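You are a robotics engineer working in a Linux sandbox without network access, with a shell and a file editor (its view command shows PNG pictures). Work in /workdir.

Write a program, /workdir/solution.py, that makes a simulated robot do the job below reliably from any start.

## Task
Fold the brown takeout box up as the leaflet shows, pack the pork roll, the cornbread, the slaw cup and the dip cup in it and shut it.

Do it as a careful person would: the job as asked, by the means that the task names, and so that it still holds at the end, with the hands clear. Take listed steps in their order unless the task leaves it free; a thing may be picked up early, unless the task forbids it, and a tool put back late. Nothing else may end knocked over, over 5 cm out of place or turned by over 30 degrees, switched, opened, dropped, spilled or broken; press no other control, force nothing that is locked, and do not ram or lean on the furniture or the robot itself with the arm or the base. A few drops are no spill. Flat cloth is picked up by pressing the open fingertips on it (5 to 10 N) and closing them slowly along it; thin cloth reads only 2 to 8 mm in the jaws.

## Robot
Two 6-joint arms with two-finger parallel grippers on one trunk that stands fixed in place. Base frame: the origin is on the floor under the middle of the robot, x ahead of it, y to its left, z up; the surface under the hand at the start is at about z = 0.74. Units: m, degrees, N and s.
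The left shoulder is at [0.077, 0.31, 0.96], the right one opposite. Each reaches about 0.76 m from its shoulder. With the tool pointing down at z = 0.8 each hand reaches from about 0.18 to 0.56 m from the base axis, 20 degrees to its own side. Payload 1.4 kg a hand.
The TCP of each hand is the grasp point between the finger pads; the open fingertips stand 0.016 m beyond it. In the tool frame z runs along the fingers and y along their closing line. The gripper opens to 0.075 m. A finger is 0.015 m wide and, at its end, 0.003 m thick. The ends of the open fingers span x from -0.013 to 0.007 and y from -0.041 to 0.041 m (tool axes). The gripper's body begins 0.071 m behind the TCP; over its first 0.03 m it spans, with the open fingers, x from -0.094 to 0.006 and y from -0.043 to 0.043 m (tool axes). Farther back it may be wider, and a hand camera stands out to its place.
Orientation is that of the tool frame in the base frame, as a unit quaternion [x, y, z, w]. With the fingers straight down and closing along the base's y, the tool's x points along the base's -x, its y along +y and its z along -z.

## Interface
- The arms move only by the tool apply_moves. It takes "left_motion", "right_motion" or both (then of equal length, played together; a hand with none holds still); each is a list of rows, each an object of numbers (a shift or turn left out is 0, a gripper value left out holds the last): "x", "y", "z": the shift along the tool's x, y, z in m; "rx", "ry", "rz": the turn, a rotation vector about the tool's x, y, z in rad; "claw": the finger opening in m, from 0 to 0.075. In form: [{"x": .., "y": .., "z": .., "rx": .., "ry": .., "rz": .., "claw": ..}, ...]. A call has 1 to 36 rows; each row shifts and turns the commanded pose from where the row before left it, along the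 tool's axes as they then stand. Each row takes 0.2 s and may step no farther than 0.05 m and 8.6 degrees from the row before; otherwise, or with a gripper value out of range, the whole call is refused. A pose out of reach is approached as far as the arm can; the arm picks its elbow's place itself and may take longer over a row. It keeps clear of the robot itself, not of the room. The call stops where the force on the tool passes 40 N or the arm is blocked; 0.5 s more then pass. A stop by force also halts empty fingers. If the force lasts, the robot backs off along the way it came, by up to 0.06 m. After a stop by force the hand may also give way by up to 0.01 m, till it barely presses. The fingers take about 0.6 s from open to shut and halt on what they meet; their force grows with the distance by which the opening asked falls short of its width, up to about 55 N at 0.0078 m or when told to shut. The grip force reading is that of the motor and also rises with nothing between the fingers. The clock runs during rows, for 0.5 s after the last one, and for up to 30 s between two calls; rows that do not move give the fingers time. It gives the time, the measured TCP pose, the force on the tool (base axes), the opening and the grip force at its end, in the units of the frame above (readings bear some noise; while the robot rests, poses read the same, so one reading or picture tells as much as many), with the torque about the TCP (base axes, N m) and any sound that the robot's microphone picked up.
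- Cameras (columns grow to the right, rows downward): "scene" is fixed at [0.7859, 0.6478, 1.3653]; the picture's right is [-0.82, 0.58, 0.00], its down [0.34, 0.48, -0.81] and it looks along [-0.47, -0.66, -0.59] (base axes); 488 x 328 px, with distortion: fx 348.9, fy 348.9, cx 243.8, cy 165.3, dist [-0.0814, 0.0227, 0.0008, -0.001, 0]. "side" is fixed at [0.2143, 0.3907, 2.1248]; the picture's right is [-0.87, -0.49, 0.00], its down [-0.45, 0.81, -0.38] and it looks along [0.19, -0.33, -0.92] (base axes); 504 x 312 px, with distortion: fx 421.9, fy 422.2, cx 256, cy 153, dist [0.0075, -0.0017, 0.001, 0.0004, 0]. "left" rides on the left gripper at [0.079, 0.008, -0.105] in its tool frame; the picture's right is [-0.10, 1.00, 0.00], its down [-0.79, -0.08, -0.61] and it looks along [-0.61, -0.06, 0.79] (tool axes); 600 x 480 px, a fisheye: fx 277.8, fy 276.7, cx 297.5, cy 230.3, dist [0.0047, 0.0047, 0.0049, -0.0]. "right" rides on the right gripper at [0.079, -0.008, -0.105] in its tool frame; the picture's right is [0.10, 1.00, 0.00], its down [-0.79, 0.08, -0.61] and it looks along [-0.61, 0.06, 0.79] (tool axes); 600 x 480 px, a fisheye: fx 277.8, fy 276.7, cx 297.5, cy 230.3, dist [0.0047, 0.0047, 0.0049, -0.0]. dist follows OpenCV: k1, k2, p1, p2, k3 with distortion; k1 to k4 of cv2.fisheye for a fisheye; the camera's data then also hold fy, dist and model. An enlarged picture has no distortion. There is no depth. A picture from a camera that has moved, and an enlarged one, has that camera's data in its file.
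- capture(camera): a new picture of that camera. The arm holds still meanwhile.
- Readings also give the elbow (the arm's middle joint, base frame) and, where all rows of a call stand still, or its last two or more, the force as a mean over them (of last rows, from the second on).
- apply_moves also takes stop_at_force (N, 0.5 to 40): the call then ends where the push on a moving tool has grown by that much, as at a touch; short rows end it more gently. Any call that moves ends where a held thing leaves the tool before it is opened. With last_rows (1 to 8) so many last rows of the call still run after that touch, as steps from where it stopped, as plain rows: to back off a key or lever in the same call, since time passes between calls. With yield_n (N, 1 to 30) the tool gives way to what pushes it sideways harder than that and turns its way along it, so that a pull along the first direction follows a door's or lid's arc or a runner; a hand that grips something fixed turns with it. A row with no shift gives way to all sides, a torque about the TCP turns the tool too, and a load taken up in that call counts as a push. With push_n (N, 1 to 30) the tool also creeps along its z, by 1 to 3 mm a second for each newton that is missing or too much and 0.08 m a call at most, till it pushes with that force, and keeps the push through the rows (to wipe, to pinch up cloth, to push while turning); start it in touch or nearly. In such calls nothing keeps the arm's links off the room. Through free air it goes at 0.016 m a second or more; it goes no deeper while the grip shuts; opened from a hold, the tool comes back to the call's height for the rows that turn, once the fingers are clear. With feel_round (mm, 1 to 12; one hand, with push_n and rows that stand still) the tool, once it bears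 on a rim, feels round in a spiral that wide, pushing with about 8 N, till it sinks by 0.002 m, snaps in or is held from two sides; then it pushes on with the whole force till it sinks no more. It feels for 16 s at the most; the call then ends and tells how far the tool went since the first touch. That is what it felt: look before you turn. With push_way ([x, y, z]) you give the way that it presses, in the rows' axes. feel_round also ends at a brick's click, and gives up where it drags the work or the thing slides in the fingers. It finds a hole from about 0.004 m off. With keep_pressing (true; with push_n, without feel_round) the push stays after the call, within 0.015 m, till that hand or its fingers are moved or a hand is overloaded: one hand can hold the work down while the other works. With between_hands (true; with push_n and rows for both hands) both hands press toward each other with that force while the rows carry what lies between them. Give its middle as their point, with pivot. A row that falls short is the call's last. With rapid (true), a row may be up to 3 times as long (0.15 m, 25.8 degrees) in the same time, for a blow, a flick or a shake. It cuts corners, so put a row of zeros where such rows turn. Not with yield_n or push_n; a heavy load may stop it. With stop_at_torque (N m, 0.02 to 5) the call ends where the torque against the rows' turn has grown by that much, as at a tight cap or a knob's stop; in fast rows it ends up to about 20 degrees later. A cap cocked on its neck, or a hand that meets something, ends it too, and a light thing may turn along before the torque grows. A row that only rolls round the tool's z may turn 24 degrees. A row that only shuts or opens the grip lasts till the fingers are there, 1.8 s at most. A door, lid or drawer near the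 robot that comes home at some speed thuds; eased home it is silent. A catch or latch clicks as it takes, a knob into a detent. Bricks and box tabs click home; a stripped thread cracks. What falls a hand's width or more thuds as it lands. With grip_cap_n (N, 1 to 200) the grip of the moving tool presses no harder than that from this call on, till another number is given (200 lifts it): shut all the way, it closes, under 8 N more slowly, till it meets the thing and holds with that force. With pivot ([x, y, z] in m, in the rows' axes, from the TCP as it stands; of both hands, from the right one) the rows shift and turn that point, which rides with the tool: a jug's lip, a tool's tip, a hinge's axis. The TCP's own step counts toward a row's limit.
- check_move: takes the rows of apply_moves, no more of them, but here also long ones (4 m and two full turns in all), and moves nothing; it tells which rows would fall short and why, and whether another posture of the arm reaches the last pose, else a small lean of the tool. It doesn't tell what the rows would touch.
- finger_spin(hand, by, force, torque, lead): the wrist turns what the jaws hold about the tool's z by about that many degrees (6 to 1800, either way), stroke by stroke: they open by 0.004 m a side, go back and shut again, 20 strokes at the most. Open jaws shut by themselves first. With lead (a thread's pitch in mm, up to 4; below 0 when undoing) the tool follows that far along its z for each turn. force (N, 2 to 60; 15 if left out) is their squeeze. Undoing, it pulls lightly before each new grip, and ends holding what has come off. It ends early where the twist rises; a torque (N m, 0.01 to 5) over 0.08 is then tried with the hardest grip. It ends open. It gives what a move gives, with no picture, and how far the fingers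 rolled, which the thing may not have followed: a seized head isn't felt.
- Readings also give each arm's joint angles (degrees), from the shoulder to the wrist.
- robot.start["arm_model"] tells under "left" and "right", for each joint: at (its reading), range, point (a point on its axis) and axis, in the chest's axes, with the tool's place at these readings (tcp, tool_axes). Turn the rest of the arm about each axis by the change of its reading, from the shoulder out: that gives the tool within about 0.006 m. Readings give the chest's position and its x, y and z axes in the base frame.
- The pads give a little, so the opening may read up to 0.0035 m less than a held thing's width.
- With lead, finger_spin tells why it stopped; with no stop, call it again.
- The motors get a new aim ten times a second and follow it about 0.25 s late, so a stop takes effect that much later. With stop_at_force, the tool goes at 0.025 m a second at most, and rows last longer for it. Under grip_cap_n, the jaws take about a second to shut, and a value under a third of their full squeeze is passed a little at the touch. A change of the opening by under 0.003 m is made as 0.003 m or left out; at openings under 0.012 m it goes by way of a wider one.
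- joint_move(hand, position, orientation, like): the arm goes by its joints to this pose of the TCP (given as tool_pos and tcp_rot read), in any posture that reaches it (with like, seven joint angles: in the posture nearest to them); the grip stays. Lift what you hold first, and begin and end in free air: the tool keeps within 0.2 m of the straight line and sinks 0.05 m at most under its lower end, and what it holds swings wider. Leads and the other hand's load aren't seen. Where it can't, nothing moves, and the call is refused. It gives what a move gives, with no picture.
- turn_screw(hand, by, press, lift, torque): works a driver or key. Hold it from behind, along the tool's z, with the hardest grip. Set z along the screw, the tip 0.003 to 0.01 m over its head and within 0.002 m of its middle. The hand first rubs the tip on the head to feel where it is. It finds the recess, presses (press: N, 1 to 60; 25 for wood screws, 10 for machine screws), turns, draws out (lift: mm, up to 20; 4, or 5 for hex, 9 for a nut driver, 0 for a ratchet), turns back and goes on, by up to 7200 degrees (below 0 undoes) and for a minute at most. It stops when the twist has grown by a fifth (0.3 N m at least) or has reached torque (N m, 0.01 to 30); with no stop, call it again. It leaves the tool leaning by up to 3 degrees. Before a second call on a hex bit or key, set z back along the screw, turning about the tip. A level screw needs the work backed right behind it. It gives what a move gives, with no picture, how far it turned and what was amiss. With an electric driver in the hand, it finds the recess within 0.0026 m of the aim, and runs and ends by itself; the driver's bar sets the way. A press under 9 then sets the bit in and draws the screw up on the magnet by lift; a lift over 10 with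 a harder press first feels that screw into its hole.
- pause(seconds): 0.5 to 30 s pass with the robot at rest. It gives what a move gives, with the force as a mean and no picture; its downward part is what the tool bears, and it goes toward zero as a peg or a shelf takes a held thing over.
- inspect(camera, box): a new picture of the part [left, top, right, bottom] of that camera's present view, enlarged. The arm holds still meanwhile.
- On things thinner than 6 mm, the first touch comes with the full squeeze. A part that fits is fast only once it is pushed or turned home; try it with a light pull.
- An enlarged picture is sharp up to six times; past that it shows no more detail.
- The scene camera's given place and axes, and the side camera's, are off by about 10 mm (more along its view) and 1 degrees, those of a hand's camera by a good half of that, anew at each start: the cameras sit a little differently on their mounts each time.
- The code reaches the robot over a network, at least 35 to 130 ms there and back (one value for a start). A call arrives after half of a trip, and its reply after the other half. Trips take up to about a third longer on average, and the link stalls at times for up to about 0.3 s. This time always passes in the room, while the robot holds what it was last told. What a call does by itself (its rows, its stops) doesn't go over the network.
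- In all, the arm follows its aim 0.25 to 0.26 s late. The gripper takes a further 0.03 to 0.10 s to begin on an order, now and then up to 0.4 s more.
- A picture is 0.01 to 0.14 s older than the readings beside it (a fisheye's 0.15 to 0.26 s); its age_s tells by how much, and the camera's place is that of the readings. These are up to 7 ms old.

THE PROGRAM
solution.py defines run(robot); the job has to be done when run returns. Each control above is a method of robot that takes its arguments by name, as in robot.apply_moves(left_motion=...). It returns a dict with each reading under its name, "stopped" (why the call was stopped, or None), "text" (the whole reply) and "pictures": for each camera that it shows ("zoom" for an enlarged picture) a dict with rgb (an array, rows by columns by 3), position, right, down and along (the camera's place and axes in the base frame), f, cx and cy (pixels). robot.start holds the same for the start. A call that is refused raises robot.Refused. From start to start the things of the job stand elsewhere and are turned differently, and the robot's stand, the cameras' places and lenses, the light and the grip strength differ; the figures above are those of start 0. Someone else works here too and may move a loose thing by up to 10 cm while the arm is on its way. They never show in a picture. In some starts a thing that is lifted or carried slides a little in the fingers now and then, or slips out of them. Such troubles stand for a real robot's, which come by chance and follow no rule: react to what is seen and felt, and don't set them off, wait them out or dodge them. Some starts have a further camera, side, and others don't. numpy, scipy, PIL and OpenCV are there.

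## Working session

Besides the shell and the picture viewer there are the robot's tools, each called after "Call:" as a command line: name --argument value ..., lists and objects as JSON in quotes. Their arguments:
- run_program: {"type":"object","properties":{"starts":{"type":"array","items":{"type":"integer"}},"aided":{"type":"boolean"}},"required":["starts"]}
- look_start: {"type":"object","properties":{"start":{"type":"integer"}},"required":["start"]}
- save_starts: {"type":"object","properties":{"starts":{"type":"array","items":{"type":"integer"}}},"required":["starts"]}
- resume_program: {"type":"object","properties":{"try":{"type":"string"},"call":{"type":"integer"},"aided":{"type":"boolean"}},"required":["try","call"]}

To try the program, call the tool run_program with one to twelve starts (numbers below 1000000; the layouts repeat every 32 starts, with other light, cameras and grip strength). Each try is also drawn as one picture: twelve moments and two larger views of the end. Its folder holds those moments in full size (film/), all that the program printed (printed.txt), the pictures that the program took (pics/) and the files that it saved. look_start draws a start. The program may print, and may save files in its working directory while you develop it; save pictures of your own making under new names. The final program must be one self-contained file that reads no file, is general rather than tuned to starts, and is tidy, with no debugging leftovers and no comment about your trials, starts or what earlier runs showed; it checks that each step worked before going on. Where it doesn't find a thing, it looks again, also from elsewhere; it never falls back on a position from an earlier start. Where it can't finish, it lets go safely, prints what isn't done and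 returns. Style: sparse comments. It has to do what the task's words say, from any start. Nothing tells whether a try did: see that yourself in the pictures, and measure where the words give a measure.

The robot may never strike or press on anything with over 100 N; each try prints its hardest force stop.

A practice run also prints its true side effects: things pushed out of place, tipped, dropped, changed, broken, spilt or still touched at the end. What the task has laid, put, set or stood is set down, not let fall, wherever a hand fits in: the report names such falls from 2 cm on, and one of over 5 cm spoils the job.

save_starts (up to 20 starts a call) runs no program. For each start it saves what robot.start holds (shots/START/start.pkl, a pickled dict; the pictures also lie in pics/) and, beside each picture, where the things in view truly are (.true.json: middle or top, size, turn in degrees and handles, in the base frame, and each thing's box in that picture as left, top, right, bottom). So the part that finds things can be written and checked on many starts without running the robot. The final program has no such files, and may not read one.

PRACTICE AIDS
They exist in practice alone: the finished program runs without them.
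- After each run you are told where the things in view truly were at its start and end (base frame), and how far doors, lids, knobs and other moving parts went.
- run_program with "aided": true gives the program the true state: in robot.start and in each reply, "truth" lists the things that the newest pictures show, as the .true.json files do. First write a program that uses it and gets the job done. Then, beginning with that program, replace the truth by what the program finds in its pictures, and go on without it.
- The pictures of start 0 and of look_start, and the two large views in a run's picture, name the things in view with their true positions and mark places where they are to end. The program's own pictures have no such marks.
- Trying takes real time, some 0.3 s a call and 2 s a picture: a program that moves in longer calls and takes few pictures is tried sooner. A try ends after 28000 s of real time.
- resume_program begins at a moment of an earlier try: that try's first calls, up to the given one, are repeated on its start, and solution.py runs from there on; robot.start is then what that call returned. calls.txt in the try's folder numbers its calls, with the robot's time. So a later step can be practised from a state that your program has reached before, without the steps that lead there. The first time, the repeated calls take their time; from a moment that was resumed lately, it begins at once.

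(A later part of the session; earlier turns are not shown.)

```bash
cd /workdir; cat src/h_job.py
```

```text
LID_STEPS = TUCKS + ('back',)
STAGES = WALLS + EARS, ('inner',), ('top',), ('pack',), LID_STEPS, ('shut',)
GOOD, TRIES, TROUBLES = 0.55, 6, 16


def alike(a, b):
    return (norm(a[..., :2] - b[:2]) < 0.035) & (np.abs(wrap(a[..., 2] - b[2])) < 10)


class Job(Hands):
    def __init__(self, robot):
        super().__init__(robot)
        self.tries, self.shunned = dict.fromkeys(STEPS, 0), {step: [] for step in STEPS}
        self.peak = dict.fromkeys(WALLS + EARS, 0)
        self.stage, self.troubles, self.clicks, self.locked = 0, 0, 0, False

    def done(self, step):
        angles = self.box.angles
        if step == 'pack':
            return not self.foods
        if step == 'shut':
            return angles['back'] > 80 and angles['back'] + angles['lid'] > 172
        if step == 'top':
            return self.locked and (self.clicks >= 2 or self.tries[step] >= 3)
        if step in self.peak:
            self.peak[step] = max(self.peak[step], angles[step]) * (angles[step] > 65)
        return self.peak.get(step, angles[HINGE.get(step, step)]) >= STEPS[step].enough - 1.5 * max(0, self.tries[step] - 1)

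    def left(self):
        now = [step for stage in STAGES[self.stage:self.stage + 1] for step in stage if not self.done(step)]
        return now + [step for stage in STAGES[self.stage + 1:] for step in stage]

    def merit(self, step, box, but=()):
        """How well the hands could do the step with the box there."""
        if step == 'pack':
            return 1.5 - site(step, box, box.pose[None], self.leaflet, self.table, [])[0][0]
        if step == 'shut':
            return plan_shut(self.arms, box, self.things(but, box)).merit
        nipping = 1
        if flat(box, step):
            nipping, box = plan_bite(self.arms, box, step, self.things(but, box)).merit + 0.15, box.bent({step: STEPS[step].nip + 4})
        return nipping if nipping < 0.3 else min(nipping, max([plan.merit for plan in self.pair_plans(box, step, but)[0]], default=-1))

    def in_the_way(self, slabs, room=ROOMY):
        return [name for name, food in self.foods.items() if slab_gap(*food.balls(), slabs) < room]

    def sweeps_over(self, step, box, goal):
        return claim(step, goal) + [slab for share in (0.2, 0.4, 0.6, 0.8) for slab in between(box, goal, share).shape() if norm(goal.c - box.c) > 0.01]

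    def suits(self, step, least):
        """Whether the step can be done with the box where it is."""
        gap = site(step, self.box, self.box.pose[None], self.leaflet, self.table, [])[1][0]
        shunned = any(alike(self.box.pose, pose) for pose in self.shunned[step])
        return gap > 0 and not shunned and not self.in_the_way(claim(step, self.box), 0.012) and self.merit(step, self.box) > least

    def choose(self, steps):
        """Where the box should stand for the first step, and all the room that it will need till it is packed."""
        step, best = steps[0], (-np.inf, 0)
        poses, boxes, costs = itinerary(steps, self.box, self.leaflet, self.table, list(self.foods.values()))
        cost = costs[0] + 3 * np.any([alike(poses, pose) for pose in self.shunned[step]], 0)
        for _ in range(8):
            k = np.argmin(cost)
            goal = self.box.moved(poses[k])
            best = max(best, (self.merit(step, goal, self.in_the_way(self.sweeps_over(step, self.box, goal))), k))
            log('  try', step, poses[k] * [1000, 1000, 1], 'cost %.2f merit %.2f' % (cost[k], best[0]))  #D
            if best[0] > GOOD + 0.05:
                break
            cost[alike(poses, poses[k])] += 2
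        if best[0] < 0.25:
            raise Failed(f'there is no place for the step "{step}"')
        k, last, claimed = best[1], self.box, []
        for step, box, cost in list(zip(steps, boxes, costs))[:steps.index('pack') + 1 if 'pack' in steps else 0]:
            k = np.argmin(cost) if claimed and cost[k] > cost.min() + MOVE else k
            claimed.append(self.sweeps_over(step, box.moved(last.pose), box.moved(poses[k])))
            last = box.moved(poses[k])
        return self.box.moved(poses[best[1]]), claimed

    def shelve(self, name, claimed):
        """Moves a food to a free place within easy reach: if possible, one that the box won't need later either."""
        for count in range(len(claimed), 0, -1):
            goals = shelves(self.foods[name], self.box.shape() + sum(claimed[:count], []), self.things([name]), self.table)
            if goals and plan_carry(self.arms, self.foods[name], goals, self.box, self.things([name])).arm:
                self.carry(name, goals)
                return
        raise Failed(f'there is no room for the {name}')

    def move_box(self, goal):
        """Takes the box to the goal, or as far toward it as one hand can."""
        things = self.things(self.packed)
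        for least, share in ((0.45, 1), (0.45, 0.6), (0.3, 1), (0.3, 0.6), (0.2, 0.35)):
            stop = between(self.box, goal, share)
            merit, arm, how = plan_haul(self.arms, [between(self.box, stop, k / 4) for k in range(5)], handles(self.box), things)
            log(' haul %.2f' % merit, arm and arm.name, share, self.box.pose * [1000, 1000, 1], goal.pose * [1000, 1000, 1])  #D
            if merit > least:
                self.haul(how)
                return self.look(spread=0.03)
            if not self.locked and norm(stop.c - self.box.c) > 0.01:
                stop.set(*(stop.c + capped((stop.c - self.box.c) * 0.35, 0.045))[:2], self.box.yaw)
                merit, arm, how = plan_drag(self.arms, self.box, stop, self.table, things)
                log(' drag %.2f' % merit, arm and arm.name)  #D
                if merit > least:
                    self.drag(arm, *how, stop)
                    return self.look(spread=0.04)
        raise Failed('the hands can\'t move the box')

    def arrange(self, step):
        """Clears foods away and moves the box till the step can be done."""
        for least in (GOOD, GOOD, 0.45, 0.45, 0.35, 0.3, 0.25):
            if self.suits(step, least):
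                return
            goal, claimed = self.choose(self.left())
            self.shunned[step].append(goal.pose)
            for name in self.in_the_way(claimed[0]) if claimed else ():
                self.shelve(name, claimed)
            self.shunned[step].pop()
            if norm(goal.c - self.box.c) < 0.012 and abs(wrap(goal.yaw - self.box.yaw)) < 3:
                return
            self.move_box(goal)

    def places(self, name):
        """Where the food goes in the box: the pork roll along the back, the rest in a row before it."""
        taken = {other: x for other, (x, *_) in self.packed.items()}
        if name == 'pork roll':
            spots = [(0, 0.053)]
        elif name == 'dip cup':
            spots = [((taken['cornbread'] + taken['slaw cup']) / 2, -0.034)]
        else:
            spots = [(x, -0.034) for x in (-0.057, 0.057) if x * taken.get('cornbread', 0) <= 0]
        return [Food(name, *self.box.w(x, y, 0)[:2], self.box.yaw, TABLE + CARD) for x, y in spots]

    def pack(self):
        for name in [name for name in Food.KINDS if name in self.foods]:
            if plan_carry(self.arms, self.foods[name], self.places(name), self.box, self.things([name])).merit < 0.3:
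                self.shelve(name, [[]])
            arm = self.carry(name, self.places(name))
            self.find_packed(name, [arm])

    def find_packed(self, name, hands=None):
        """Looks for the food in the box; tells whether it is there."""
        found = self.spot(name, self.shots(self.box.w(PANELS['base'][3]), hands), self.box.c, 0.1, TABLE + CARD)
        if found and (np.abs(self.box.b(found.c)[:2]) < 0.075).all():
            self.packed[name] = *self.box.b(found.c)[:2], found.yaw - self.box.yaw
            del self.foods[name]
            log('   packed', name, vec(*self.packed[name]) * [1000, 1000, 1])  #D
        elif hands:
            raise Failed(f'the {name} is not to be seen in the box')
        return name in self.packed

    def do(self, step):
        if step in PANELS and flat(self.box, step):
            self.lift(step)
        if step == 'top':
            self.clicks += self.lock_front()
            self.locked = self.box.angles['top'] == LOCKED['top']
        else:
            {'pack': self.pack, 'back': self.lift_lid, 'shut': self.shut}.get(step, lambda: self.fold(step))()

    def free_hands(self):
        """Takes the load off both hands and draws them back from whatever they touch."""
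        for arm in self.arms:
            arm.bias, arm.burden = np.zeros(6), ZERO
            arm.take_stock()
        for arm in sorted(self.arms, key=lambda a: -a.pos[2]):
            if arm.pos[2] < TABLE + 0.06 or room(arm, arm.q, self.box, self.things(), (), arm.width) < 0.025:
                try:
                    withdraw(arm, min(WIDE, arm.width + 0.02) if arm.width > 0.0015 else None, 4)
                except Failed:
                    continue

    def recover(self, step):
        """Finds out how the box and the foods stand after some trouble."""
        self.free_hands()
        if step in CHAIN:
            self.see_front(0.04)
        else:
            self.look(lineage(step)[::-1] if step in EARS else {'shut': ['back', 'lid'], 'pack': []}.get(step, [step]), 0.04)
        shots = self.foods and self.shots(np.concatenate([food.c + hor(vec(0, 90, 180, 270)) * 0.1 for food in self.foods.values()]))
        for name, food in list(self.foods.items()):
            found = self.spot(name, shots, food.c, 0.015)
            if found:
                self.foods[name] = found
            elif not (self.locked and self.find_packed(name)):
                self.find_foods([name], food.c, 0.16)

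    def attempt(self, step):
        self.focus = vec(0, 0.2 if step in LID_STEPS else 0, 0.02)
        if self.tries[step] >= TRIES or self.troubles >= TROUBLES:
            raise Failed(f'the step "{step}" does not succeed')
        if self.tries[step] >= 2:
            self.shunned[step].append(self.box.pose)
        try:
            self.arrange(step)
            self.tries[step] += 1
            self.do(step)
        except Failed as reason:
            print(f'Trouble at the step "{step}": {reason}')
            self.troubles += 1
            self.recover(step)

    def work(self):
        while self.stage < len(STAGES):
            step = next((step for step in STAGES[self.stage] if not self.done(step)), None)
            if step:
                checkpoint(self, step)  #D
                self.attempt(step)
            else:
                self.stage += 1


def run(robot):
    job = Job(robot)
    try:
        job.survey()
        job.work()
    except (Failed, robot.Refused) as reason:
        print(f'Stopped: {reason}. Not done: {", ".join(job.left())}.')
        job.free_hands()
```

```bash
cd /workdir; cat src/g_hands.py
```

```text
class Pin:
    """Shut fingers that hold the card down and meet the other hand's push."""

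    def __init__(self, arm, tip, R, load):
        arm.path([Point(tip - UP * 0.002, R, rows=2), Point(tip, R, -UP * 4), Point(tip, R, -UP * load)], step=0.02)
        log('   pin', arm.name, (arm.pos - tip) * 1000)  #D
        arm.check(0.015)
        self.arm, self.load, self.anchor, self.counter = arm, load, arm.pos, ZERO

    @property
    def slid(self):
        return (self.arm.pos - self.anchor) * [1, 1, 0]

    def against(self, way):
        self.counter = capped(self.counter - self.slid * 40, 1.5)
        return [Point(*self.arm.goal, capped(self.counter - point.force * [1, 1, 0], 0.45 * self.load) - UP * self.load) for point in way]

    def lift(self):
        tip, R = self.arm.goal[0] + self.slid, self.arm.goal[1]
        self.arm.path([Point(tip, R, -UP * 3), Point(tip + UP * 0.008, R), Point(tip - R[:, 2] * 0.04, R)], step=0.02)


def braced(arm, pin, way, **options):
    """Moves one hand while the other meets its push; tells how far the held card has slid."""
    play({arm: way} | ({pin.arm: pin.against(way)} if pin else {}), step=0.02, **options)
    if pin and norm(pin.slid) > 0.025:
        raise Failed('the card has slid away')
    return pin.slid if pin else ZERO


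def pose_of(touch, R):
    return touch.tips(touch.turn @ R), touch.turn @ R


def withdraw(arm, claw=None, rows=0):
    tip, R = arm.goal
    arm.path([Point(tip, R, claw=claw, rows=rows)] * bool(rows) + [Point(tip - R[:, 2] * 0.05, R)], grip_cap_n=200)


SQUEEZE = {'pork roll': 4.5, 'cornbread': 4, 'slaw cup': 6, 'dip cup': 6}
WEIGHT = {'pork roll': 2, 'cornbread': 0.6, 'slaw cup': 0.8, 'dip cup': 0.5}


class Hands(Cell):
    """The things that the hands can do."""

    def pair_plans(self, box, name, but=()):
        sweeps, spots, load = pair_job(box, name)
        spots = [spot for spot in spots if self.table.inside(spot) > 0.02]
        arms = self.arms[::-1] if name in ('near',) + CHAIN + FRONT_EARS else self.arms
        things = [(middle, R, half - 0.005 * (name == 'back')) for middle, R, half in self.things(but, box)]
        return plan_pair(arms, sweeps, spots, load, things), load

    def enter(self, option, way=None):
        """Brings the hand to just before its first touch."""
        arm, first = option.arm, option.sweep.touches[0]
        tip, R = pose_of(first, option.R)
        self.travel(arm, option.entry, R, first.width, way)
        self.glance(arm)
        arm.go(tip + first.away * 0.012)
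        arm.settle()
        arm.check(0.008)

    def pair(self, name):
        """Holds the card down with one hand and brings the other to the panel."""
        plans, load = self.pair_plans(self.box, name)
        for merit, option, spot, grip in [plan for plan in plans[:6] if plan.merit > 0.15]:
            arm, first = option.arm, option.sweep.touches[0]
            q = arm.other.joints(spot, grip)
            pinning = cloud(arm.other, q, [q, loaded(arm.other.name, q, -UP * load)])
            try:
                self.make_way(arm, pinning)
                ways = self.way_to(arm.other, spot - grip[:, 2] * 0.04, grip), self.way_to(arm, option.entry, first.turn @ option.R, first.width, pinning)
            except Failed:
                log('   no way')  #D
                continue
            log(' pair %.2f' % merit, name, arm.name, 'z', option.R[:, 2] @ self.box.R, 'x', option.R[:, 0] @ self.box.R, 'pin', self.box.b(spot)[:2] * 1000, grip[:, 2] @ self.box.R)  #D
            self.travel(arm.other, None, None, way=ways[0])
            arm.other.go(spot + UP * 0.006)
            arm.other.settle()
            pin = Pin(arm.other, spot, grip, load)
            self.enter(option, ways[1])
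            return arm, pin, option
        raise Failed(f'the hands can\'t get at the {name} panel together')

    def part(self, arm, pin):
        self.watch([arm])
        pin.lift()

    def stroke(self, arm, pin, R, touches):
        """Follows the touches, and pushes harder where the panel lags; tells the poses that it went through."""
        poses, first = [pose_of(touch, R) for touch in touches], touches[0]
        slid = drift = found = ZERO
        if first.thrust:
            tip, axes = poses[0]
            slid = braced(arm, pin, [Point(tip - first.away * 0.004, axes, rows=3), Point(tip, axes, -first.away * first.thrust, rows=3)])
            found = first.away * np.clip((arm.pos - slid - tip) @ first.away, -0.008, 0.008)
            say(arm, first, tip + slid, slid)  #D
        extra = 0.0
        for (tip, axes), touch in zip(poses[1:], touches[1:]):
            for _ in range(4 if touch is touches[-1] else touch.rounds):
                force = touch.force - touch.away * extra
                point = Point(tip + slid + found + drift, axes, force * arm.bearable(tip, axes, force), claw=touch.width, rows=2)
                slid = braced(arm, pin, [point], grip_cap_n=30)
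                say(arm, touch, tip + slid + found, slid)  #D
                error = tip + slid + found - arm.pos
                lag = -error @ touch.away
                drift, extra = np.clip(drift + 0.7 * error, -0.025, 0.025), np.clip(extra + 200 * lag, 0, 6)
                if lag > (0.015 if touch.name in ('lid',) + EARS else 0.03):
                    raise Failed(f'the {touch.name} panel is stuck')
                if -0.008 < lag < 0.0025:
                    break
        return [Point(tip + slid + found, axes) for tip, axes in poses]

    def crease(self, arm, pin, touch, R):
        """Bears on a folded wall till it has sunk far enough to stay upright afterwards."""
        hinge, M = self.box.bent({touch.name: 0}).hinge(touch.name)

        def polar():
            out, along, up = (arm.pos - hinge) @ M
            return 0.044 - np.hypot(out, up), np.degrees(np.arctan2(up, out)), along

        along, sunk, pull, first = polar()[2], 0.0, 0.0, None
        for step in range(11):
            short, _, now = polar()
            pull += 80 * short
            axes = M @ ry(-137 - sunk)
            force = axes[:, 2] * norm(touch.force) * np.clip(0.044 / (0.044 - short), 1, 1.35) * min(1, 0.35 * (step + 1))
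            force = force * arm.bearable(arm.pos, R, force) + axes[:, 0] * np.clip(pull + 200 * short, -4, 5)
            braced(arm, pin, [Point(arm.pos + M[:, 1] * (along - now), R, force, rows=3)])
            first = first or polar()[1]
            sunk = max(0, polar()[1] - first)
            log('   crease short %.1f a %.1f sunk %.1f' % (polar()[0] * 1000, polar()[1], sunk), force @ axes, tstr(touch.name))  #D
            if sunk > 19:
                break

    def fold(self, name):
        arm, pin, option = self.pair(name)
        touches = [touch for touch in option.sweep.touches if norm(touch.force) < 8]
        way = self.stroke(arm, pin, option.R, touches)
        if len(touches) < len(option.sweep.touches):
            self.crease(arm, pin, option.sweep.touches[-1], option.R)
        else:
            self.robot.pause(seconds=2)
        log('   held', tstr())  #D
        turned, hinge = outcome(name, self.box), HINGE.get(name, name)
        braced(arm, pin, [point for point, touch in zip(way, touches) if touch.box.angles[hinge] > turned[hinge] - 28][::-1])
        self.box.angles.update(turned)
        tip, R = arm.goal
        braced(arm, pin, [Point(tip - R[:, 2] * 0.05, R)])
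        self.part(arm, pin)
        self.look(list(turned))

    def straighten(self, wall):
        """Stands a wall right up, so that its ear lies low enough for the inner wall to pass over it."""
        merit, _, option = plan_haul(self.arms, [self.box.bent({wall: a}) for a in (self.box.angles[wall], 90, 94)], [wall], self.things())
        if merit > 0.3:
            self.haul(option)
            self.box.angles[wall] = 87
            self.look([wall])

    def lock_front(self):
        """Rolls the inner wall over, squeezes it against the front wall and pushes its tabs into their slots."""
        for wall in [wall for wall in WALLS if self.box.angles[wall] < 87]:
            self.straighten(wall)
        checkpoint(self, 'top')  #D
        arm, pin, option = self.pair('top')
        last, R, before = option.sweep.touches[-1], option.R, arm.clicks
        tip = self.stroke(arm, pin, R, option.sweep.touches)[-1].tip + Saddle(self.box, last.along, 0.0085, 0.032, 0.01, 0).tips(R) - last.tips(R)
        widths = 0.027, 0.021, 0.015, 0.009, 0.0
        for pushes in ((18, 15), (18, 8)), ((24, 22), (22, 12), (16, 5)), ((24, 17), (20, 9)):
            for width in widths:
                braced(arm, pin, [Point(tip, R, claw=width, rows=3)], grip_cap_n=40)
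                log('   clamp', arm.width * 1000, arm.squeeze, (arm.pos - tip) @ self.box.R * 1000, tstr(CHAIN))  #D
            if not 0.005 < arm.width < 0.03:
                break
            for force, cap in pushes if arm.width < 0.016 else ():
                arm.path([Point(arm.pos, R, -UP * force * arm.bearable(tip, R, -UP * force), claw=0, rows=8)], grip_cap_n=cap)
                log('   push', force, cap, '%.2f' % arm.bearable(tip, R, -UP * force), arm.width * 1000, arm.squeeze, (arm.pos - tip) @ self.box.R * 1000, arm.clicks, tstr())  #D
            tip = np.r_[arm.pos[:2], tip[2]]
            arm.path([Point(arm.pos, R, -UP * 2, rows=2)])
            if arm.clicks >= before + 2:
                break
            tip[2] -= 0.005 * (arm.width >= 0.016)
            arm.path([Point(arm.pos, R, claw=arm.width + 0.006, rows=3), Point(tip, R, rows=2)], grip_cap_n=200)
            widths = 0.0,
        self.box.angles.update(LOCKED)
        arm.path([Point(arm.pos, R, claw=0.045, rows=5), Point(tip + UP * 0.06, R)], grip_cap_n=200)
        self.part(arm, pin)
        self.see_front()
        return arm.clicks - before

    def see_front(self, spread=0.0):
        """Looks at the front wall and its inner wall, whose two creases can't be told apart."""
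        angles = self.box.angles
        angles.update(top=0, inner=angles['top'] + angles['inner'])
        self.look(['front', 'inner'], spread)
        bend = angles['inner']
        angles.update(LOCKED if angles['front'] > 82 and bend > 140 else {'top': bend / 2, 'inner': bend / 2} if angles['front'] > 30 else {})

    def land(self, arm, bite, roll, share):
        high = bite.point(roll, WIDE, 0.02 + bite.length * sind(bite.box.angles[bite.name]))
        self.clear_for(arm, bite.moments())
        self.travel(arm, *high[:2], WIDE)
        self.glance(arm)
        arm.path([bite.point(roll, WIDE, 0.007)])
        arm.settle()
        arm.path([bite.point(roll, WIDE, -0.001, rows=2), bite.point(roll, WIDE, 0, 9, 0, share, rows=2)])
        arm.check(0.012)

    def let_go(self, arm, bite, roll):
        bite.foot = bite.foot + 0.7 * bite.slip(arm, roll)
        way = bite.point(roll, arm.width, 0, 8), bite.point(roll, WIDE, 0, 5, claw=WIDE, rows=3), bite.point(roll * 0.7, WIDE, 0.008), bite.point(0, WIDE, 0.07)
        arm.path(way, grip_cap_n=200)

    def nip(self, arm, bite, load):
        """Takes the panel between its edge and the crease and rolls it up. The hand bears inward to spare the inner finger's hold."""
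        angle = bite.box.angles[bite.name]
        roll, share, reach = min(2, angle / 8 * (angle > 7) - 2), 0.2 * (angle < 7), bite.length * cosd(angle)
        self.land(arm, bite, roll, 2 * share)
        st('press', bite, arm)  #D
        arm.path([bite.point(roll, reach + bite.behind - 0.001, 0, 12, 1, share, claw=reach + 0.002, rows=5)], grip_cap_n=5)
        st('close', bite, arm)  #D
        bite.foot = bite.foot + 0.7 * bite.slip(arm, roll)
        down = min(load, NIP * arm.bearable(*bite.point(bite.top / 3, arm.width, 0, NIP, 0.3 * NIP)[:3]))
        inward, edge = 0.3 * down, 0.62 * down + 5
        arm.path([bite.point(roll, arm.width, 0, down, inward, share, rows=2), bite.point(roll, arm.width, 0, down, inward, share, claw=reach - 0.002, rows=2)],
                 grip_cap_n=edge - inward / 2)
        st('load', bite, arm)  #D
        for k, roll in enumerate(np.linspace(5, bite.top, 7)):
            width, cap = arm.width, max(3, edge - roll / 30 - (inward * cosd(roll) + down * sind(roll)) / 2)
            arm.path([bite.point(roll, width - roll / 40000, 0, down, inward, 0, 0.2, claw=reach - 0.0055 + 0.0035 * (k % 2), rows=2 + (k == 0))], grip_cap_n=cap)
            st('r%d' % roll, bite, arm)  #D
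            if arm.width < width - 0.005:
                break
        self.let_go(arm, bite, roll)

    def lift(self, name):
        """Nips a flat panel till it stands high enough for a finger to get under it."""
        arms = self.arms
        for attempt in range(7):
            if self.box.angles[name] >= STEPS[name].nip * min(1, 1.3 - 0.07 * attempt):
                arms[0].overloads = 0
                return
            merit, arm, bite = plan_bite(arms, self.box, name, self.things())
            if merit < 0.15:
                break
            log(' nip %.2f' % merit, name, arm.name, 'top', bite.top, bite.stance[:, 2], bite.stance[:, 0])  #D
            self.nip(arm, bite, max(15, NIP - 3 * arm.overloads))
            self.box.angles[name], arms = max(self.box.angles[name], 10), [arm]
            self.look([name], hands=arms)
        raise Failed(f'the {name} panel stays flat')

    def lift_lid(self):
        """Raises the lid by a wing, so that it stays off the table."""
        arm, pin, option = self.pair('back')
        way = [Point(*pose_of(touch, option.R), touch.box.hinge('lid')[1] @ vec(0.5, 0, 1), rows=2) for touch in option.sweep.touches]
        arm.go(way[0].tip)
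        arm.grip(0, 8)
        log('   wing', arm.width * 1000, arm.squeeze)  #D
        for point in way[1:]:
            braced(arm, pin, [point])
            say(arm, option.sweep.touches[0], point.tip, pin.slid)  #D
        self.robot.pause(seconds=5)
        log('   held', tstr())  #D
        braced(arm, pin, [Point(*point[:2]) for point in way[-2:1:-1] or way[:1]])
        withdraw(arm, 0.03, 3)
        self.box.angles.update(back=18, lid=1)
        self.part(arm, pin)
        self.look(['back'])

    def shut(self):
        merit, arm, how = plan_shut(self.arms, self.box, self.things())
        if merit < 0.15:
            raise Failed('the hands can\'t get at the lid together')
        (press, tuck, stop), other = how, arm.other
        log(' shut %.2f' % merit, arm.name, press.R[:, 2] @ self.box.R, (tuck.sweep.touches[0].turn @ tuck.R)[:, 2] @ self.box.R, stop.R[:, 2] @ self.box.R)  #D
        self.make_way(other, press.balls)
        self.enter(press)
        self.stroke(arm, None, press.R, press.sweep.touches)
        self.box.angles.update(back=90, lid=67)
        self.enter(tuck)
        first, caged, *touches = tuck.sweep.touches
        other.go(*pose_of(caged, tuck.R))
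        other.settle(1)
        arm.path([Point(arm.pos + first.away * 0.015, press.R), Point(arm.pos + first.away * 0.02 - press.R[:, 2] * 0.03, press.R)])
        log('   caged', tstr())  #D
        self.box.angles.update(back=86, lid=71)
        foot = stop.sweep.touches[0]
        tip = foot.tips(stop.R) - foot.away * 0.001
        self.travel(arm, stop.entry, stop.R)
        for point, times in (tip + foot.away * 0.011 + UP * 0.004, 2), (tip + UP * 0.003, 1):
            arm.go(point)
            arm.settle(times)
        pin, drift = Pin(arm, tip, stop.R, 8), ZERO
        for touch in touches:
            tip, R = pose_of(touch, tuck.R)
            for _ in range(4):
                slid = braced(other, pin, [Point(tip + drift, R, touch.force, claw=touch.width, rows=2)])
                say(other, touch, tip, slid)  #D
                error = tip - other.pos
                drift = np.clip(drift + 0.7 * error, -0.025, 0.025)
                if error @ touch.inward < 0.002 and abs(error @ touch.away) < 0.003:
                    break
        self.robot.pause(seconds=5)
        other.path([Point(other.pos + UP * z, R, rows=2) for z in (0.004, 0.012, 0.03, 0.06)])
        self.box.angles.update(back=89, lid=92, flap=86)
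        self.part(other, pin)
        self.watch()
        self.robot.pause(seconds=8)
        self.look(['back', 'lid'])

    def drag(self, arm, spot, stance, goal):
        """Slides the flat card with the open fingers pressed on it. It slips under them, and so stops short of the goal."""
        R = self.box.R @ stance
        tip, end = (box.w(spot) + UP * lowest(R) for box in (self.box, goal))
        self.clear_for(arm, [(point, R, -UP * DRAG) for point in (tip, (tip + end) / 2, end)])
        self.travel(arm, tip + UP * 0.05, R, WIDE)
        self.glance(arm)
        arm.go(tip + UP * 0.006)
        arm.settle()
        arm.path([Point(tip - UP * 0.002, R, rows=2), Point(tip, R, -UP * DRAG, rows=2)])
        arm.check(0.015)
        start, pull = arm.pos, unit(end - tip) * DRAG * 0.4
        arm.path([Point(tip, R, pull - UP * DRAG), Point(end, R, pull - UP * DRAG)], step=0.015)
        arm.path([Point(end, R, pull - UP * DRAG + capped((end - arm.pos) * [150, 150, 0], 2), rows=2)])
        log('   left', (end - arm.pos) * 1000, tstr())  #D
        self.box.set(*(self.box.c + (arm.pos - start) * 0.72)[:2], self.box.yaw)
        tip = np.r_[arm.pos[:2], tip[2]]
        arm.path([Point(tip, R, -UP * DRAG, rows=2), Point(tip, R, -UP * 2), Point(tip + UP * 0.01, R), Point(tip + UP * 0.05, R)], step=0.02)

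    def haul(self, option):
        """Pulls the box along by a wall."""
        arm, touches = option.arm, option.sweep.touches
        self.make_way(arm.other, option.balls)
        self.enter(option)
        arm.go(touches[0].P)
        arm.grip(0, 20)
        log('   wall', touches[0].name, arm.width * 1000, arm.squeeze, tstr())  #D
        if arm.width < 0.018:
            arm.path([Point(touch.P, touch.turn @ option.R, -UP * 0.5) for touch in touches[1:]], step=0.02, turn=5)
            arm.settle(3)
            self.box.set(*(touches[-1].box.c + arm.pos - touches[-1].P)[:2], touches[-1].box.yaw)
            log('   left', (arm.pos - touches[-1].P) * 1000, tstr())  #D
        arm.path([Point(*arm.goal, claw=0.027, rows=3)], grip_cap_n=200)
        arm.bias, arm.goal = np.zeros(6), (arm.pos, arm.goal[1])
        withdraw(arm)

    def hover(self, name, goals):
        """Brings the open hand over the food as its camera shows it; tells how to carry it from there."""
        for _ in range(4):
            food = self.foods[name]
            merit, arm, how = plan_carry(self.arms, food, goals, self.box, self.things([name]))
            if not arm:
                break
            tip, R, goal, turn = how
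            log(' carry %.2f' % merit, name, arm.name, tip * 1000, R[:, 2], goal.pose * [1000, 1000, 1], '%.0f' % turn)  #D
            self.clear_for(arm, [(at.w(tip) + UP * z, at.R @ R, ZERO) for at in stations(food, goal, turn)[::2] for z in (0, HIGH)])
            self.travel(arm, food.w(tip) + UP * 0.065, food.R @ R, food.wide)
            arm.go(food.w(tip) + UP * 0.045)
            arm.settle()
            found = self.spot(name, [self.shot(arm.name)], food.c, 0.03)
            if not found:
                self.find_foods([name], food.c, 0.14)
                continue
            period = food.turns()[1]
            change = 0 if food.round else (found.yaw - food.yaw + period / 2) % period - period / 2
            self.foods[name] = Food(name, *found.c[:2], food.yaw + change)
            log('   seen', (found.c - food.c) * 1000, '%.1f' % change)  #D
            if norm(found.c - food.c) < 0.008 and abs(change) < 8:
                return arm, tip, R, goal, turn - change
        raise Failed(f'the hands can\'t get at the {name}')

    def set_down(self, arm, food, tip, R):
        """Lowers the held food onto that place and leaves it there."""
        end = food.w(tip)
        arm.go(end + UP * 0.006, food.R @ R, step=0.02)
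        arm.settle(1)
        arm.go(end - UP * 0.003, step=0.005)
        log('   down', arm.width * 1000, (arm.pos - end) * 1000, fstr(food.name))  #D
        arm.burden = ZERO
        arm.path([Point(end, food.R @ R, claw=min(food.wide, max(food.loose, arm.width + 0.009)), rows=4)], grip_cap_n=200)
        arm.go(end + UP * HIGH, step=0.02)

    def carry(self, name, goals):
        """Takes the food to one of the goals; tells where it was set down."""
        arm, tip, R, goal, turn = self.hover(name, goals)
        food = self.foods[name]
        stops, goal = stations(food, goal, turn), Food(name, *goal.c[:2], food.yaw + turn, goal.floor)
        way = [Point(at.w(tip) + UP * z, at.R @ R) for at, z in zip(stops, heights(arm, stops, tip, R, self.box, self.things([name])))]
        arm.go(food.w(tip) + UP * 0.03, food.R @ R)
        arm.go(food.w(tip), step=0.015)
        arm.settle(1)
        arm.check(0.008)
        arm.path([Point(*arm.goal, claw=0, rows=4)], grip_cap_n=SQUEEZE[name])
        width, arm.burden = arm.width, UP * WEIGHT[name]
        log('   shut', arm.width * 1000, arm.squeeze, (arm.pos - food.w(tip)) * 1000, fstr(name))  #D
        try:
            for leg in way[:1], way[1:]:
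                if not max(0.6 * food.size[1], width - 0.008) < arm.width < food.size[1] + 0.012:
                    raise Failed(f'the {name} is not in the hand')
                arm.path(leg, slips=0)
                log('   leg', arm.width * 1000, arm.squeeze, (arm.pos - arm.goal[0]) * 1000, fstr(name))  #D
            arm.settle()
            if arm.width < width - 0.008:
                raise Failed(f'the {name} has slipped from the hand')
        except Failed:
            arm.take_stock()
            if arm.width > 0.6 * food.size[1]:
                arm.path(way[np.argmin([apart(arm.goal, point) for point in way])::-1])
                self.set_down(arm, food, tip, R)
            self.foods[name] = stops[np.argmin([apart(arm.goal, point) for point in way])]
            raise
        if goal.floor > TABLE:
            self.glance(arm)
        self.set_down(arm, goal, tip, R)
        self.foods[name] = goal
        return arm
```

```bash
cd /workdir; cat src/d_arm.py
```

```text
# Joint offsets, the shoulder's shift and turn, the camera's shift and turn, the fingertip's shift, and the joints' sag.
CAL_SIGMA = np.r_[1, 1.5, 2, 4, 3, 3, [0.012] * 3, [0.008] * 3, 0.008, 0.008, 0.012, [0.02] * 3, 0.002, 0.001, 0.002, 1.5, 1.5, 3, 3]
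LAG = 0.085
FRICTION = vec(0.28, 0.62, 0.46, 0.35, 0.35, 0.43)
SHORTFALL = re.compile(r'(left|right) hand out of reach.*?\(row (\d+):.*?short by ([\d.]+) m')
SOUNDS = re.compile(r'heard: (.*)')


class Arm:
    """Poses are the fingertip's place and the tool's axes: raw as read, cmd as commanded, goal as truly wanted."""

    def __init__(self, robot, name):
        self.robot, self.name, self.other = robot, name, None
        self.cal, self.bias, self.going = np.zeros(len(CAL_SIGMA)), np.zeros(6), np.zeros(6)
        self.shift = self.burden = ZERO
        self.read(robot.start)
        self.cmd = self.goal = self.raw
        self.claw, self.adrift, self.moving, self.watched, self.clicks, self.overloads = WIDE, False, False, None, 0, 0
        p, R = told_pose(robot.start['pictures'][name])
        self.mount = self.raw[1].T @ (p - self.raw[0]), self.raw[1].T @ R

    def read(self, reply):
        if self.name + '_tool_pos' in reply:
            R = Rot.from_quat(reply[self.name + '_tcp_rot']).as_matrix()
            self.raw = np.array(reply[self.name + '_tool_pos']) + R @ TIP, R
            self.width, self.squeeze = reply[self.name + '_gripper_width'], reply[self.name + '_finger_force']
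            self.reply = reply

    def offsets(self, q, cal):
        """How far the joints truly stand from their readings."""
        pts, R = links(self.name, q)
        mass, out = pts[4] - R @ vec(0.04, 0, 0.13), hor(q[..., 0])
        levers = [((mass - p) * way).sum(-1) for p, way in zip(pts, (out, out, out, np.cross(UP, out)))]
        return cal[:6] + np.stack([0 * levers[0], *levers, 0 * levers[0]], -1) * np.r_[0, cal[21:25], 0] / 0.3

    def mounted(self, points, cal):
        s = shoulder(self.name)
        return (points - s) @ expm(cal[9:12]).T + s + cal[6:9] + self.shift

    def pose(self, q, cal=None):
        cal = self.cal if cal is None else cal
        p, R = fk(self.name, q + self.offsets(q, cal))
        return self.mounted(p + R @ cal[18:21], cal), expm(cal[9:12]) @ R

    def body(self, q, width=0.0, shape=body):
        centres, radii = shape(self.name, q + self.offsets(q, self.cal), width)
        return np.float32(self.mounted(centres, self.cal)), radii

    def solve(self, tip, R):
        """Joint readings that put the fingertip there, and the degrees left to the nearest limit."""
        cal, B, s = self.cal, expm(self.cal[9:12]), shoulder(self.name)
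        q, reach = ik(self.name, (tip - cal[6:9] - self.shift - s) @ B + s - B.T @ R @ cal[18:21], B.T @ R)
        q = q - self.offsets(q - cal[:6], cal)
        return q, np.minimum(slack(q), reach * 600)

    def joints(self, tip, R):
        return self.solve(tip, R)[0]

    def lens(self, cal):
        p, R = self.mount
        return p + R @ cal[12:15] - cal[18:21], R @ expm(cal[15:18])

    def camera(self, q, cal=None):
        cal = self.cal if cal is None else cal
        (p, R), (eye, axes) = self.pose(q, cal), self.lens(cal)
        return p + R @ eye, R @ axes

    def tip_pixel(self, picture, y, cal, back=0.0):
        eye, axes = self.lens(cal)
        return project(picture, (vec(0.0055, y, -back) - eye) @ axes)

    @property
    def q(self):
        return ik(self.name, *self.raw)[0]

    @property
    def pos(self):
        return self.pose(self.q)[0]

    def target(self, tip, R, force=ZERO, torque=ZERO, going=0):
        """What to command so that the soft joints get there and push with this force."""
        q = self.joints(tip, R)
        twist = jacobian(self.name, q).T @ np.r_[force + self.burden, torque]
        return fk(self.name, q + self.bias + going * FRICTION + np.degrees(twist / GAINS))

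    def bearable(self, tip, R, force):
        """The share of this force under which the tool still counts as following."""
        return min(1.0, LAG / max(norm(self.target(tip, R, force)[0] - self.target(tip, R)[0]), 1e-6))

    def targets(self, way):
        q, found = self.joints(*self.goal), []
        for point in way:
            q, before = self.joints(point.tip, point.R), q
            self.going = np.clip(self.going + wrap(q - before) / 0.25, -1, 1)
            found.append(self.target(*point[:4], self.going))
        self.goal = way[-1][:2]
        return [self.cmd] + found

    def path(self, way, **options):
        play({self: way}, **options)

    def go(self, tip, R=None, **options):
        self.path([Point(tip, self.goal[1] if R is None else R)], **options)

    def grip(self, claw, cap):
        self.path([Point(*self.goal, claw=claw, rows=2)], grip_cap_n=cap)

    def check(self, within):
        if norm(self.pos - self.goal[0]) > within:
            raise Failed(f'something is in the way of the {self.name} hand')

    def settle(self, times=2):
        for _ in range(times):
            p, R = self.pose(self.q)
            if norm(self.goal[0] - p) < 0.0015 and norm(logm(self.goal[1] @ R.T)) < 0.015:
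                break
            error = wrap(self.joints(*self.goal) - self.q)
            back = (error * self.going < 0) & (np.abs(error) > 0.1)
            self.bias = np.clip(self.bias + 0.9 * error * ~back, -2, 2)
            self.going = np.where(back, np.sign(error), self.going)
            self.go(*self.goal)

    def calm(self):
        """Waits till both arms are at rest, since their cameras' pictures come late."""
        for _ in range(4):
            if self.moving or self.other.moving:
                reply = self.robot.pause(seconds=0.5)
                for arm in self, self.other:
                    before = arm.raw
                    arm.read(reply)
                    arm.moving = apart(before, arm.raw) > 0.003

    def take_stock(self):
        self.goal = self.pose(self.q)

    def resync(self):
        """In free air, makes the commanded pose known again after a call that ended early."""
        p, R = self.cmd = self.raw
        try:
            self.read(self.robot.joint_move(hand=self.name, position=list(p - R @ TIP), orientation=list(Rot.from_matrix(R).as_quat()),
                                            like=list(self.reply[self.name + '_joint angles'])))
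            self.adrift = False
        except self.robot.Refused:
            pass
        self.take_stock()


Point = namedtuple('Point', 'tip R force torque claw rows', defaults=(ZERO, ZERO, None, 1))


def blend(a, b, share):
    return a[0] + (b[0] - a[0]) * share, a[1] @ expm(logm(a[1].T @ b[1]) * share)


def row(a, b):
    return np.r_[a[1].T @ (b[0] - a[0] - (b[1] - a[1]) @ TIP), logm(a[1].T @ b[1])]


def apart(a, b):
    return norm(row(a, b) * [1, 1, 1, 0.12, 0.12, 0.12])


def send(poses, claws, options):
    """Commands the poses row by row; tells why that was stopped, if it was."""
    arms = list(poses)
    for first in range(0, len(claws[arms[0]]), 36):
        rows = range(first, min(first + 36, len(claws[arms[0]])))
        motions = {arm.name + '_motion': [dict(zip(('x', 'y', 'z', 'rx', 'ry', 'rz'), row(*poses[arm][i:i + 2]).tolist()), **claws[arm][i]) for i in rows]
                   for arm in arms}
        reply = arms[0].robot.apply_moves(**motions, **options)
        short = {name: (first + int(number), float(by)) for name, number, by in SHORTFALL.findall(reply['text'])}
        last = min([number for number, _ in short.values()] + [rows.stop])
        arms[0].clicks += ''.join(SOUNDS.findall(reply['text'])[:1]).count('click')
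        for arm in arms[0], arms[0].other:
            arm.read(reply)
        for arm in arms:
            a, b = poses[arm][last - 1:last + 1]
            arm.cmd, arm.moving, arm.watched = arm.raw if reply['stopped'] else b, True, None
            if arm.name in short and not reply['stopped']:
                arm.cmd = blend(a, b, max(0, 1 - short[arm.name][1] / (norm(b[0] - a[0]) + 1e-6)))
            arm.adrift |= bool(reply['stopped']) or arm.name in short
            arm.overloads += 'passed its limit' in (reply['stopped'] or '')
        if reply['stopped'] or short:
            return reply['stopped']
    return None


def play(ways, step=0.03, turn=7.5, slips=3, **options):
    """Takes one or both hands through their points at the same moments. It goes on so many times after card has slipped from the fingers."""
    arms = list(ways)
    targets = {arm: arm.targets(ways[arm]) for arm in arms}
    poses, claws = {arm: [arm.cmd] for arm in arms}, {arm: [] for arm in arms}
    for k in range(len(ways[arms[0]])):
        legs = [row(*targets[arm][k:k + 2]) for arm in arms]
        count = int(max(max(norm(leg[:3]) / step + 1, np.degrees(norm(leg[3:])) / turn + 1, ways[arm][k].rows) for leg, arm in zip(legs, arms)))
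        for arm in arms:
            claw = ways[arm][k].claw
            arm.claw = arm.claw if claw is None else float(np.clip(claw, 0, WIDE))
            poses[arm] += [blend(*targets[arm][k:k + 2], (i + 1) / count) for i in range(count)]
            claws[arm] += [{} if claw is None else {'claw': arm.claw}] + [{}] * (count - 1)
    stopped = send(poses, claws, options)
    if stopped and slips and 'left the tool' in stopped:
        k = np.argmin([apart(arms[0].pose(arms[0].q), point) for point in ways[arms[0]]])
        play({arm: way[k:] for arm, way in ways.items()}, step, turn, slips - 1, **options)
    elif stopped or max(apart(arm.cmd, poses[arm][-1]) for arm in arms) > 0.025:
        raise Failed(f'the {arms[0].name} arm was held up ({stopped or "out of reach"})')


def calibrate(arms, box, views, tips, pictures):
    """Fits each arm's errors, and the blank's pose, to the cameras' places over the blank and to the fingertips' pixels."""
    start, count = box.pose, len(CAL_SIGMA)

    def residuals(x):
        box.set(*(start + x[:3] * [0.02, 0.02, 3]))
        out = [x]
        for i, arm in enumerate(arms):
            cal, tip = x[3 + i * count:3 + (i + 1) * count] * CAL_SIGMA, -arm.mount[0] @ arm.mount[1]
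            q, eyes, axes = (np.array(part) for part in zip(*views[arm]))
            p, R = arm.camera(q, cal)
            out += [(p + R @ tip - box.w(eyes + axes @ tip)).ravel() / 0.0008, logm(R @ np.swapaxes(box.R @ axes, 1, 2)).ravel() / 0.004]
            out += [(arm.tip_pixel(pictures[arm.name], y, cal) - uv) / 0.3 for y, *uv in tips[arm]]
        return np.concatenate(out)

    x = least_squares(residuals, np.zeros(3 + count * len(arms)), max_nfev=6).x
    x = least_squares(residuals, x, loss='soft_l1', f_scale=2, max_nfev=10).x
    for i, arm in enumerate(arms):
        arm.cal = x[3 + i * count:3 + (i + 1) * count] * CAL_SIGMA
    return np.median(np.abs(residuals(x)[len(x):]))
```

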